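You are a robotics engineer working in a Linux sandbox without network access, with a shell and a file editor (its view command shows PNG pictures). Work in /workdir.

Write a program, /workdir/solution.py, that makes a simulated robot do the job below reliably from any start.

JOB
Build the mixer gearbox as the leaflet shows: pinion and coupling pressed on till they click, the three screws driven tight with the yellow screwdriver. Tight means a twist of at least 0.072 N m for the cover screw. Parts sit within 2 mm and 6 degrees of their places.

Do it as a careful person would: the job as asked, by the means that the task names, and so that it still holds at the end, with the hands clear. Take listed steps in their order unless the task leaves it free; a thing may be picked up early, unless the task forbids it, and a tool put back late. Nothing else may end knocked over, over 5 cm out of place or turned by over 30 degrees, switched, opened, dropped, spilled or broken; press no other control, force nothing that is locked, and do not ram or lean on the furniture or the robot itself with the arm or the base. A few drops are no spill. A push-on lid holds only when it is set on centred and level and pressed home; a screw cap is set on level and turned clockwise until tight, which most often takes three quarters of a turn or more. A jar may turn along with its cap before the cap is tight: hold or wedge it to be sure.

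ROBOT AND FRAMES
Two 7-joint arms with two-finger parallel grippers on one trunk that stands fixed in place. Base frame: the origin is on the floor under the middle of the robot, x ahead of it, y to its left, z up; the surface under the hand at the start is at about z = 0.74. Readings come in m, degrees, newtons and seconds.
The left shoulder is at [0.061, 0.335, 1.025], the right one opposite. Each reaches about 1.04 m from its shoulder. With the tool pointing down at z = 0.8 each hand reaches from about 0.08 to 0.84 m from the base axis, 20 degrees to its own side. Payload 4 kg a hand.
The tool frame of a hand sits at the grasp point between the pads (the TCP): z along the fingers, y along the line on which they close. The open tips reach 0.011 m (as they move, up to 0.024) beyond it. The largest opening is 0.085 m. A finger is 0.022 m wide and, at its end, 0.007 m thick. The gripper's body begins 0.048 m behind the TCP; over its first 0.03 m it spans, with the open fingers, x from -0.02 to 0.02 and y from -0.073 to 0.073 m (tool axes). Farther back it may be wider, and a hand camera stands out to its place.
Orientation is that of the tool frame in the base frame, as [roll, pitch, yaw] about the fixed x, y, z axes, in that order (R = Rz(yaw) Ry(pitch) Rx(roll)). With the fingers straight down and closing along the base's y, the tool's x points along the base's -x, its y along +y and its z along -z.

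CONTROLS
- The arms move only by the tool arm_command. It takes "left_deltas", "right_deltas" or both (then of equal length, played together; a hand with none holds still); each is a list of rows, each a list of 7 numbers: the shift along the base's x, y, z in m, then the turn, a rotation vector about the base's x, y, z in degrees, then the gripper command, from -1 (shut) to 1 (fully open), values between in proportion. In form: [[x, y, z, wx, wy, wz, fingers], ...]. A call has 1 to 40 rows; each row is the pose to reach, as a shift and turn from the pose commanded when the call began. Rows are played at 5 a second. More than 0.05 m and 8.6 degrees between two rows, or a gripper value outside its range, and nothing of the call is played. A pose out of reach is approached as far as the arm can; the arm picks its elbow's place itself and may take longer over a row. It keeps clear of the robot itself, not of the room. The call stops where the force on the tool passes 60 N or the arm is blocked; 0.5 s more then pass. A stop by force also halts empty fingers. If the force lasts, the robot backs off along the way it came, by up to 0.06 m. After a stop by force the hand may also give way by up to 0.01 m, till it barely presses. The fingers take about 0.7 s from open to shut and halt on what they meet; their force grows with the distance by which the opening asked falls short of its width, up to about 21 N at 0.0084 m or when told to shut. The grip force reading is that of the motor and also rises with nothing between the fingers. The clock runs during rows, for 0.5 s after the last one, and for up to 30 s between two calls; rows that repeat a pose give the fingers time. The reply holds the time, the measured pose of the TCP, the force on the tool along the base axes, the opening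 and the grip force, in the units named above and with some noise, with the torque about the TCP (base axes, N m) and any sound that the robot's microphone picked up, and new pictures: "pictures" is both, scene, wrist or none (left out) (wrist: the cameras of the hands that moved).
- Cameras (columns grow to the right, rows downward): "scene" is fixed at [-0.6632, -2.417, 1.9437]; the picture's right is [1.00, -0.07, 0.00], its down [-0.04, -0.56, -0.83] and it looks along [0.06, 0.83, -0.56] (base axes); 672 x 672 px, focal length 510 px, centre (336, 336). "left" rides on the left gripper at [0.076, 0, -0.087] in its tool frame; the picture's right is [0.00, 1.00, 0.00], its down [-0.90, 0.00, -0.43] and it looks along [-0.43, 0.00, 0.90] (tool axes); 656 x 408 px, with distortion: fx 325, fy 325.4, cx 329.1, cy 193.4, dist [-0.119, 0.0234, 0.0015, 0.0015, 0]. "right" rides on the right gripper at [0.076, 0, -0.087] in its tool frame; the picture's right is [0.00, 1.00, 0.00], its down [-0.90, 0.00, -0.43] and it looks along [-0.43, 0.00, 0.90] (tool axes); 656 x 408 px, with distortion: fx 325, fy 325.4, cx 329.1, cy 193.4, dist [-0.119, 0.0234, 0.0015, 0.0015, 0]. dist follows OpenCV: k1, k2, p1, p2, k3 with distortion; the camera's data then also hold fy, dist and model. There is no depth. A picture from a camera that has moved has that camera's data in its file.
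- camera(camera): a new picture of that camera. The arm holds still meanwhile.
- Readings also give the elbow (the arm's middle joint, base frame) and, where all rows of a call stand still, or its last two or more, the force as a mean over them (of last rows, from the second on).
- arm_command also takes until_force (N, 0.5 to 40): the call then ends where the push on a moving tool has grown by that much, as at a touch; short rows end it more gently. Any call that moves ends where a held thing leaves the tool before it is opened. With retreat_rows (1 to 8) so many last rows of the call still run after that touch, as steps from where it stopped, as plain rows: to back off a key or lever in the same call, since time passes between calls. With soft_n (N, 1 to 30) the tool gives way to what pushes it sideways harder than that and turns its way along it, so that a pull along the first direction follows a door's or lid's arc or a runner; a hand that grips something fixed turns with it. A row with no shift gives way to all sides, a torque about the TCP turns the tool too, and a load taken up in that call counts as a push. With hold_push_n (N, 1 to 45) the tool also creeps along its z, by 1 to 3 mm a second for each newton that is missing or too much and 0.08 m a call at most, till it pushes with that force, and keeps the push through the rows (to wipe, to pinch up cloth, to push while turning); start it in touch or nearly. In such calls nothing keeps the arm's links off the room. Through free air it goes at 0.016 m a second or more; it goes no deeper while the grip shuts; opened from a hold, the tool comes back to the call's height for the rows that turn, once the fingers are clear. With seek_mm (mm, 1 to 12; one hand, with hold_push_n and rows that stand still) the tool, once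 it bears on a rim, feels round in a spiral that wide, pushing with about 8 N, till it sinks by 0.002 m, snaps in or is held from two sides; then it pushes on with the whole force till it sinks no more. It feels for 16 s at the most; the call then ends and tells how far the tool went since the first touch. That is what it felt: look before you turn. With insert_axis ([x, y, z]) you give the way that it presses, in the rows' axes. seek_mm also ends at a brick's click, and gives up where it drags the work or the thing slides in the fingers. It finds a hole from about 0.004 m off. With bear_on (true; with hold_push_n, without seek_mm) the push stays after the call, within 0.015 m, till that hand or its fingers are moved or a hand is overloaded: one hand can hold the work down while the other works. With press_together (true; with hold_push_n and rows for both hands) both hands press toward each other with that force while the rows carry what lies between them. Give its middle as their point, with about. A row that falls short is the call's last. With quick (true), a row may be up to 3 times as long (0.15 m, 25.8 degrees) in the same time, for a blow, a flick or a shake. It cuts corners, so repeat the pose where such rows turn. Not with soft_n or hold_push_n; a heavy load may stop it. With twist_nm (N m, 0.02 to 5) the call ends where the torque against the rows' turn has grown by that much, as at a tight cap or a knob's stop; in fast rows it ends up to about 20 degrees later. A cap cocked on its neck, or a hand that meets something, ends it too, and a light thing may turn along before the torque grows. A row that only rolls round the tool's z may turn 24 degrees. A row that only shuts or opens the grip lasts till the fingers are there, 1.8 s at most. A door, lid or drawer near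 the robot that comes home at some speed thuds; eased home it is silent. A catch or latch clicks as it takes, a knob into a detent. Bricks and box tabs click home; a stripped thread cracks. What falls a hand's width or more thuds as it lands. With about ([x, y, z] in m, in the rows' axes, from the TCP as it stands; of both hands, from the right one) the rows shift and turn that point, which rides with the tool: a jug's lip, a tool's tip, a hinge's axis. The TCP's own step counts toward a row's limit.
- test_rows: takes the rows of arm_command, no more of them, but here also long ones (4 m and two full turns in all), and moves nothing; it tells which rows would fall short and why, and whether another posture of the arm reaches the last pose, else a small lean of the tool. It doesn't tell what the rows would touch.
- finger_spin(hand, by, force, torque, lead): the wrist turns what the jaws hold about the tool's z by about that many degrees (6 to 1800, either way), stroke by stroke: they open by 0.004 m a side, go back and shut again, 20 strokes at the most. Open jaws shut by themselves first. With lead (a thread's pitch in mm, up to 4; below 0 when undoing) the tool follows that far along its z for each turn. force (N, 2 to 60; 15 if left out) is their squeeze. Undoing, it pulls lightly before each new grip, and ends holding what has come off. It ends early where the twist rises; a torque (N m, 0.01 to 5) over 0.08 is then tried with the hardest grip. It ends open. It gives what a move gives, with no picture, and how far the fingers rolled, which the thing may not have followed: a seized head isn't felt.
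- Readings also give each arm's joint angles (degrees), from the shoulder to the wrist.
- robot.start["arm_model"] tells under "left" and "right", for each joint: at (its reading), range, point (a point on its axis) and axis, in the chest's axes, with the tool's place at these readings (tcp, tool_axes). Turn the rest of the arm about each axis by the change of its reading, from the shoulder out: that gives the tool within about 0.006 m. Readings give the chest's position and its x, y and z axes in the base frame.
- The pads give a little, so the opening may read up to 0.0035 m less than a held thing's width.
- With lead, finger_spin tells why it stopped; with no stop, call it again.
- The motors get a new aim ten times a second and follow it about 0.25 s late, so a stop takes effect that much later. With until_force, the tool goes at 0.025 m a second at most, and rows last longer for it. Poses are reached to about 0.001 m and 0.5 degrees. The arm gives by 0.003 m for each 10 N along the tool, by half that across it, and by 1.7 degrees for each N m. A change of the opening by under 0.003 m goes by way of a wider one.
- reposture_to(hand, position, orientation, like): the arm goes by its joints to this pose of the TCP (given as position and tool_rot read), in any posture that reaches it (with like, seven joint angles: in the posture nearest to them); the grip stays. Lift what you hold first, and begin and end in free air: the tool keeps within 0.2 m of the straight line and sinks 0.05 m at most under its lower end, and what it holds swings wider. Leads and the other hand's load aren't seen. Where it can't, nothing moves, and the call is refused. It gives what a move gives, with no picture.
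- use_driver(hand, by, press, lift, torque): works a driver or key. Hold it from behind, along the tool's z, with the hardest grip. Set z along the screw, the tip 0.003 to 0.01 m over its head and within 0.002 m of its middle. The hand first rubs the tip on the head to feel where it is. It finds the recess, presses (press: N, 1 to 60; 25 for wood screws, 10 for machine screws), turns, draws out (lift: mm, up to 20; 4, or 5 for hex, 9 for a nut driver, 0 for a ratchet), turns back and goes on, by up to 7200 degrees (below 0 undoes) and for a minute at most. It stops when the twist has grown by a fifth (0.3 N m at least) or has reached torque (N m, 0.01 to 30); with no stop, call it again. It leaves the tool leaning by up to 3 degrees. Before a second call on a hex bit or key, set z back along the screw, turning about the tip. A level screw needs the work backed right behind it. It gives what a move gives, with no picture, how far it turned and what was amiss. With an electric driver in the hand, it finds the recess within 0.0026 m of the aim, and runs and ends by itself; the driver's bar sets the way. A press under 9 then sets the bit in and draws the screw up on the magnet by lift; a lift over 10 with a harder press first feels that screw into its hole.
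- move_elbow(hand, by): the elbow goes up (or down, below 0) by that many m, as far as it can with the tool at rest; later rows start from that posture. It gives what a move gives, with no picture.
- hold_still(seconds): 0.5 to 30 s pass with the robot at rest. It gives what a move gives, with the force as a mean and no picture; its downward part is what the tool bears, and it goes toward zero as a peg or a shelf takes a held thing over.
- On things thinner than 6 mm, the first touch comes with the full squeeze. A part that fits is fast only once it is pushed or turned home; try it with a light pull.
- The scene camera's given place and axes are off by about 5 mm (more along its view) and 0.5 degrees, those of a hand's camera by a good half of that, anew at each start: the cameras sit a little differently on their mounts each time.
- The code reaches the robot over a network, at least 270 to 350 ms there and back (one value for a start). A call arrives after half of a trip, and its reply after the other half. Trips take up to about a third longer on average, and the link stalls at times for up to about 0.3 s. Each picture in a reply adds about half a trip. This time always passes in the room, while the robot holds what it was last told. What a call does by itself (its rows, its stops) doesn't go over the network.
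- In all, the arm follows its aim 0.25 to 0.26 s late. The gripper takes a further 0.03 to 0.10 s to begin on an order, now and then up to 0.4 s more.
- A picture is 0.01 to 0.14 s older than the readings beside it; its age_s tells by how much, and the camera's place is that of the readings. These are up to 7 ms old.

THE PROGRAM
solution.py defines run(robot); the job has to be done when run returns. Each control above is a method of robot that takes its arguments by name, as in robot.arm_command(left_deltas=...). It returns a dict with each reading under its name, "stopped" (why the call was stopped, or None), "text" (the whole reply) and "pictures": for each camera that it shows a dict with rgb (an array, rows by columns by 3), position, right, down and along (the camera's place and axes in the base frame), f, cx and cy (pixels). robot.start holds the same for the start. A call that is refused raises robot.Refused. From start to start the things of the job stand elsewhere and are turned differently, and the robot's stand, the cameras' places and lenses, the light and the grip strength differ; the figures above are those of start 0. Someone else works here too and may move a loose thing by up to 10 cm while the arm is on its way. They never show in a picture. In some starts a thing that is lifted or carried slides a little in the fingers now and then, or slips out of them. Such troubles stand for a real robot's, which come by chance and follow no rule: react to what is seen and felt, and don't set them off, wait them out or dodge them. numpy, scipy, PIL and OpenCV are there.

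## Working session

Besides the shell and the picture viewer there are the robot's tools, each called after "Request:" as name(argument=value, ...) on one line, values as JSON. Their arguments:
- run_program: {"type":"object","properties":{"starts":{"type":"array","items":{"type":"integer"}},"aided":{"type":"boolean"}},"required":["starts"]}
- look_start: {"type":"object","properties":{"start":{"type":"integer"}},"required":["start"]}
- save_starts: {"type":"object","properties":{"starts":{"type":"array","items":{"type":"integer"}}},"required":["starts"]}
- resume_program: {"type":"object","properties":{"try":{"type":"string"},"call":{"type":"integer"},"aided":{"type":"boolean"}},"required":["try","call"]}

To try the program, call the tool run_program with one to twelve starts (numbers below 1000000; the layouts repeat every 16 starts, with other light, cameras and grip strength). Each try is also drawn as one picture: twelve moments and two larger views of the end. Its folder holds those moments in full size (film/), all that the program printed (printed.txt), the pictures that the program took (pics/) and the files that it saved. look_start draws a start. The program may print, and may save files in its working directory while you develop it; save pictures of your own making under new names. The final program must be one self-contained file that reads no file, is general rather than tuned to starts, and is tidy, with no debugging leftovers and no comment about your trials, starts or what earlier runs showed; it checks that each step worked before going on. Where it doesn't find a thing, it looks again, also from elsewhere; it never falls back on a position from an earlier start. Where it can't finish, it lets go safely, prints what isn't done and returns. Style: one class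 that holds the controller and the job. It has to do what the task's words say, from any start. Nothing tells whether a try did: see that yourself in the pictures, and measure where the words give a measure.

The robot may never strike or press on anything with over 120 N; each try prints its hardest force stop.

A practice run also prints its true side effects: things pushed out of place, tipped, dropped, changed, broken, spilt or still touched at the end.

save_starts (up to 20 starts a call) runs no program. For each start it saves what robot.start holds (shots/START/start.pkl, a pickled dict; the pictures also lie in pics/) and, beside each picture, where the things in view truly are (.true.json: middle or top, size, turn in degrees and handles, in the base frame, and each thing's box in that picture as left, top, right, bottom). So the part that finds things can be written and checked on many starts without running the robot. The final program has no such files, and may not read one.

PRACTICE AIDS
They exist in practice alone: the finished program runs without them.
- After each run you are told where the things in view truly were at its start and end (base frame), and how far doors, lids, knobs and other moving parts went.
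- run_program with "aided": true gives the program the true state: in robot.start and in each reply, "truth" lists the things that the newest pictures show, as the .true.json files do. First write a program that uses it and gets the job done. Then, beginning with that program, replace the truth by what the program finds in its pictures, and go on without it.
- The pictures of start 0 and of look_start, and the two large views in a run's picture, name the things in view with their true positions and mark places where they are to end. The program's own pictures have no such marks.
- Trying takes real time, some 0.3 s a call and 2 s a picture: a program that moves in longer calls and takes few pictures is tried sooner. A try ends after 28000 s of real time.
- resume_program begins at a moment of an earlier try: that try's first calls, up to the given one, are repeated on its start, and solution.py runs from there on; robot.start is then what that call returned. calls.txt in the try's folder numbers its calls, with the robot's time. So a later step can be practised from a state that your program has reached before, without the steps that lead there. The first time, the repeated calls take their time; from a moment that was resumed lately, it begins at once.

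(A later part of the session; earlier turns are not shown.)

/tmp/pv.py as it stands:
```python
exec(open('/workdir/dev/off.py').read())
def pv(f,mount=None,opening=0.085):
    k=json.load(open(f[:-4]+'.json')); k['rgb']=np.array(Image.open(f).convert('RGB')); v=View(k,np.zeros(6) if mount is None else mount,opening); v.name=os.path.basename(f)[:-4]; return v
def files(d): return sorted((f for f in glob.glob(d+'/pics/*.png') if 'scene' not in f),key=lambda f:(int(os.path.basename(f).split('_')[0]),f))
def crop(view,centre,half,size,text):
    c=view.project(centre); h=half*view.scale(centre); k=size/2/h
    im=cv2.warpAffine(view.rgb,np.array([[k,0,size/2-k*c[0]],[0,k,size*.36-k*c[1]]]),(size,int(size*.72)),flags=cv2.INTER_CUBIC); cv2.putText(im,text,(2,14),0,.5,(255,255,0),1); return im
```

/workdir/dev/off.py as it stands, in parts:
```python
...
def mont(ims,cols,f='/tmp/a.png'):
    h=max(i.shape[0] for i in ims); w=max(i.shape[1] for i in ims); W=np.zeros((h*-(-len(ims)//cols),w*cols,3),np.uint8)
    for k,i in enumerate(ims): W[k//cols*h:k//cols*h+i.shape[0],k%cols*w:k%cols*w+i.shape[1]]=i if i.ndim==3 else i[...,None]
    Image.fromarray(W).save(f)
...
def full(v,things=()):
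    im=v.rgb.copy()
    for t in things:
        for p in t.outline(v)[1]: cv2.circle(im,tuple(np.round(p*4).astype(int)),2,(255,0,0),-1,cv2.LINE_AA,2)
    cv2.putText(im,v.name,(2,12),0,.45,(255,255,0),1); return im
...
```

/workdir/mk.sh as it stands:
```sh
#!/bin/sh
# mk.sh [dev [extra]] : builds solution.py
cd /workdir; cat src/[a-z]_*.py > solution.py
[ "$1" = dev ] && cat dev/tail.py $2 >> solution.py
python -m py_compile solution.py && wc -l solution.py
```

```bash
cd /workdir; cp /tmp/final_b.py solution.py; for s in 1024 1032; do grep -v reposture runs/035_start$s/log.txt | cut -c1-250; echo; done
```

```text
case [640.2   0.5 754.5] err [0.2 0.5 0.5] tilt 0/0 27
stock cover(0,-235)t3_35 river(-130,-266)t86_14  gear(-171,284)14  gear(-147,10)16  gear(-56,325)18 aring(-209,73)19 inion(-71,-83)10  bush(94,-55)11  bush(69,28)8 pling(-175,153)13 screw(-124,64)6 screw(119,-204)6 screw(125,-139)5 screw(-48,-79)t90_
   seen v17 screw m0.55 e5.2 err [0.1 0.1 0.1] tilt 0/0
   grasp l260/0 w 8.8/8.2 open 22 held [-0.3 -0.  34.5] plan [ 0.  -0.  34.7] q [ 21  37 -15  80  10  64 -88]
stock cover(0,-235)t3_35 river(-130,-266)t86_14  gear(-171,284)14  gear(-147,10)16  gear(-56,325)18 aring(-209,73)19 inion(-71,-83)10  bush(94,-55)11  bush(69,28)8 pling(-175,153)13 screw(119,-204)6 screw(125,-139)5 screw(-36,-283)t89_4 screw(-56,347
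     #54 t176 arm_command l {} [645.  134.2 909.4] F [0.8, -0.2, 0.9] T [0.01, -0.03, 0.0] w84.9 q [ 32  77  -5   9  39 118  60]  ['left hand out of reach, approached as far as the arm can: row 11 (row 11: joint 6 at its end (1 is at the shoulder); s
   studied v28 screw at [150.5 117.6  -9.3] was e2.5 t74: m0.38 e4.1 err [1.3 0.3 1. ] tilt 82/80 
TRUTH [('cover screw', [0.765, -0.139, 0.763], 0), ('cover screw', [0.791, 0.117, 0.743], 80), ('cover screw', [0.76, -0.204, 0.763], 0)]
local [177.5 116.8   3.4] [-1.   0.1  0.1] [ 15. 194.]
   seen v29 screw m0.42 e3.7 err [0.9 0.6 1. ] tilt 82/80
     #63 t199 arm_command l {} [785.5 118.9 785.8] F [-0.4, 0.8, -0.2] T [0.0, -0.02, 0.04] w0.1 q [ 20  66   5  44   0  56 -18] stopped in row 3 (left hand): the held thing left the tool; the commanded pose is now the measured o []
   width 0.1/8.2
  !! grasp #65 v29: the screw is not in the fingers as it should be
trouble the screw is not in the fingers as it should be
   seen v30 screw m0.50 e4.6 err [0.4 0.5 0.1] tilt 0/0
   grasp r169/10 w 8.4/8.2 open 22 held [-2.9 -0.  34.8] plan [-2.7 -0.  34.4] q [14 55  9 44 -6 72 -8]
stock cover(0,-235)t3_35 river(-130,-266)t86_14  gear(-171,284)14  gear(-147,10)16  gear(-56,325)18 aring(-209,73)19 inion(-71,-83)10  bush(94,-55)11  bush(69,28)8 pling(-175,153)13 screw(125,-139)5 screw(-36,-284)t87_5 screw(153,118)t82_4 screw(7,-1
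   studied v41 screw at [ 125.  -139.3    8.6] was e4.7 t0: m0.60 e10.7 err [0.2 0.2 0.1] tilt 0/0 
TRUTH [('cover screw', [0.765, -0.139, 0.763], 0), ('cover screw', [0.793, 0.118, 0.743], 80), ('cover screw', [0.788, -0.049, 0.749], 30)]
local [ 150.3 -139.2   22.6] [-0. -0.  1.] [ 15. 194.]
   seen v42 screw m0.53 e4.8 err [0.3 0.3 0.1] tilt 0/0
   grasp r214/15 w 8.9/8.2 open 22 held [-4.   0.  33.1] plan [-4.   0.  34.2] q [ 14  56   9  41 -18  72  45]
     #112 t317 arm_command r {'until_force': 1.5} [496.8 -57.2 787.3] F [-0.7, -0.5, 0.7] T [-0.03, -0.01, -0.01] w8.9 q [ 21  42  -5 102 -19  29  71] stopped in row 10 (right hand): the force on the tool changed by as much as was asked; the commande
   set down r227/15 [497.  -58.6 788.5]
TRUTH [('cover screw', [0.498, -0.053, 0.763], 0), ('cover screw', [0.793, 0.118, 0.743], 80), ('cover screw', [0.788, -0.049, 0.749], 30)]
END t323 rt404

case [489.7 -48.9 754.3] err [-0.3  1.1  0.3] tilt 0/0 27
stock cover(21,-188)36 river(-130,-266)t86_15  gear(100,226)14  gear(-208,54)t21_12  gear(-214,189)t51_12 aring(-39,-160)22 inion(61,163)7  bush(127,-34)8  bush(-90,2)9 pling(-36,119)13 screw(94,-70)6 screw(-170,-87)6 screw(-187,-11)4 screw(-53,-236)
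   studied v19 cover at [  21.7 -188.5   17.2] was e35.6 t0: m0.69 e34.3 err [-0.1  0.7  0.2] tilt 0/0 
   seen v20 cover m0.72 e27.3 err [0.3 0.9 0.1] tilt 0/0
   grasp r200/0 w 38.8/39.0 open 53 held [-0.9  0.  28. ] plan [-0.   0.  28.4] q [11 28  0 95  0 56 21]
     #52 t148 arm_command r {'hold_push_n': 6} [489.7 -48.9 878.6] F [-1.4, -0.4, 5.6] T [0.07, 0.06, 0.03] w38.8 q [  51   39   30   88  -21   59 -106]  []
     #60 t172 arm_command r {'hold_push_n': 6, 'seek_mm': 3} [490.8 -52.8 875.1] F [0.0, 2.6, 1.4] T [-0.15, -0.12, 0.01] w38.8 q [  50   39   29   88  -21   59 -105] stopped in row 5 (right hand): it sank and bears again, or is held from two sides; 
   insert r56/0 foot-goal [ 0.7 -3.1  0.7] F [0.1, 1.1, -1.5] True
   glimpse v21 m0.73 True err [-1.3  2.1 -0.5] tilt 0/0 | case err [-0.3  2.1  0.3] tilt 0/0
MOUNTED cover t185 rt259 #67
   studied v25 screw at [ 94.1 -70.1   8.6] was e6.0 t0: m0.03 e-1.3 err [-17.2 -82.    0.7] tilt 83/80 REJECTED
  !! relocate #79 v25: the screw is not where it was seen
trouble the screw is not where it was seen
stock river(-130,-266)t86_15  gear(100,226)14  gear(-208,54)t21_12  gear(-214,189)t51_12 aring(-39,-160)22 inion(61,163)7  bush(127,-34)8  bush(-90,2)9 pling(-36,119)13 screw(-170,-87)6 screw(-187,-11)4 screw(113,24)t80_4 screw(61,-267)t85_3 screw(3,
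   seen v34 screw m0.57 e5.3 err [-0.3  0.6 -0.1] tilt 0/0
   grasp l241/0 w 9.2/8.2 open 22 held [ 0.   0.  35.7] plan [ 0.   0.  35.7] q [ 48  38 -23  79  16  66 -73]
     #99 t263 arm_command l {} [ 532.4 -116.9  897.4] F [-0.3, 0.0, 0.0] T [-0.02, -0.02, 0.0] w9.2 q [ 38  74 -23   7  12 111 -43]  ['left hand out of reach, approached as far as the arm can: row 3 (row 3: joint 4 at its end (1 is at the shoulder); 
     #100 t264 arm_command l {} [ 531.7 -117.4  896.8] F [0.4, 0.5, 0.4] T [-0.01, 0.01, 0.03] w9.2 q [ 38  75 -22   4  11 113 -43]  ['left hand out of reach, approached as far as the arm can: row 1 (row 1: joint 4 at its end (1 is at the shoulder); 
     #101 t266 arm_command l {} [ 531.9 -117.1  896.7] F [-0.3, 0.3, -0.3] T [-0.02, 0.04, 0.02] w9.2 q [ 38  75 -22   4  11 113 -43]  ['left hand out of reach, approached as far as the arm can: row 1 (row 1: joint 4 at its end (1 is at the shoulder)
     #102 t267 arm_command l {} [ 531.9 -117.1  896.6] F [-0.2, -0.7, -0.2] T [0.02, 0.0, 0.0] w9.2 q [ 38  75 -22   4  11 113 -43]  ['left hand out of reach, approached as far as the arm can: row 1 (row 1: joint 4 at its end (1 is at the shoulder); 
     #103 t268 arm_command l {} [ 531.9 -117.1  896.7] F [1.2, 0.3, -0.4] T [0.0, -0.02, 0.03] w9.2 q [ 38  75 -22   4  11 113 -43]  ['left hand out of reach, approached as far as the arm can: row 1 (row 1: joint 4 at its end (1 is at the shoulder); 
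     #104 t269 arm_command l {} [ 531.9 -117.1  896.7] F [-0.3, 0.6, 0.6] T [0.03, 0.01, 0.0] w9.2 q [ 38  75 -22   4  11 113 -43]  ['left hand out of reach, approached as far as the arm can: row 1 (row 1: joint 4 at its end (1 is at the shoulder); s
     #105 t270 arm_command l {} [ 531.9 -117.2  896.7] F [-0.9, -0.1, 0.6] T [0.01, 0.01, 0.01] w9.2 q [ 38  75 -22   4  11 113 -43]  ['left hand out of reach, approached as far as the arm can: row 1 (row 1: joint 4 at its end (1 is at the shoulder);
trouble the hand does not get to its place
     #107 t276 arm_command l {} [ 530.1 -115.2  925.2] F [0.2, 0.9, 0.7] T [-0.01, -0.02, 0.04] w9.2 q [ 39  74 -11   1   0 116 -43]  ['left hand out of reach, approached as far as the arm can: row 1 (row 1: joint 4, 6 at its end (1 is at the shoulde
     #111 t290 arm_command l {'until_force': 1.5} [ 319.3 -136.9  789.4] F [-0.3, 0.0, 0.4] T [-0.01, 0.01, 0.0] w9.2 q [ 46  50 -25  86  25  50 -80] stopped in row 10 (left hand): the force on the tool changed by as much as was asked; the commanded 
   set down l241/0 [ 319.7 -136.4  789.9]
stock river(-130,-266)t86_15  gear(100,226)14  gear(-208,54)t21_12  gear(-214,189)t51_12 aring(-39,-160)22 inion(61,163)7  bush(127,-34)8  bush(-90,2)9 pling(-36,119)13 screw(-187,-11)4 screw(113,24)t80_4 screw(-170,-88)5 screw(3,-267)t85_3 screw(62,
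   studied v45 screw at [113.5  24.1   3.8] was e4.2 t80: m0.44 e6.7 err [ 0.  -0.3  1.1] tilt 88/80 
   seen v46 screw m0.38 e3.5 err [-0.1 -0.5  1.1] tilt 88/80
   grasp l286/0 w 8.9/8.2 open 22 held [-22.1  -0.   23.3] plan [-22.9  -0.   22.7] q [  34   53    6   46   -5   80 -103]
     #142 t375 arm_command l {} [503.6  49.8 881. ] F [0.0, -0.3, 0.4] T [-0.04, 0.02, -0.01] w8.9 q [  -4   86  -14   60  116 -110  -37] stopped in row 4 (left hand): the arm was blocked (hand on something outside); the commanded pose is ['the left 
trouble the move was stopped: stopped in row 4 (left hand): the arm was blocked (hand on something outside); the commanded pose is now the measured one
     #146 t390 arm_command l {'until_force': 1.5} [608.1 -12.5 780.9] F [0.1, -0.4, -0.1] T [0.0, 0.0, 0.0] w8.9 q [ 52  69  56  58 -53  76 -80] stopped in row 9 (left hand): the force on the tool changed by as much as was asked; the commanded p []
   set down l286/0 [607.9 -12.8 780.6]
END t397 rt550
```

```bash
cd /workdir; cp /tmp/src_034/*.py src/; ./mk.sh; for s in 1024 1027 1028 1030 1031 1032 1035 1036 1037 1038; do cmp solution.py runs/034_start$s/solution.py || echo DIFF $s; done; echo compared; tail -5 solution.py; python - <<'E'
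exec(open('/tmp/pv.py').read())
d='/workdir/runs/034_start1032/pics/'
mont([cv2.resize(full(pv(d+n+'.png')),(492,306)) for n in ('147_left','179_left','182_left','226_left','287_right','307_right')],3)
E
```

```text
2103 solution.py
compared
        print('Not done: ' + ', '.join(name for name, _ in steps) + '.' if steps else 'The gearbox is built.')


def run(robot):
    GearboxBuilder(robot).build()
```

View /tmp/a.png

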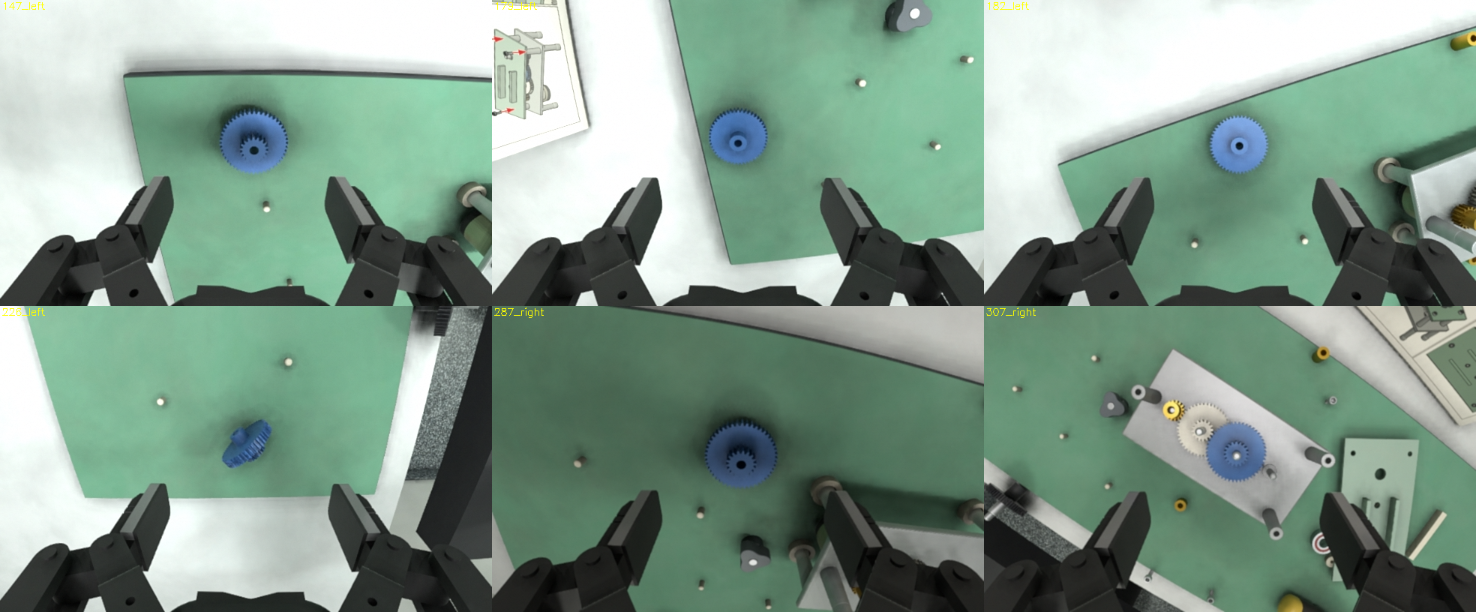

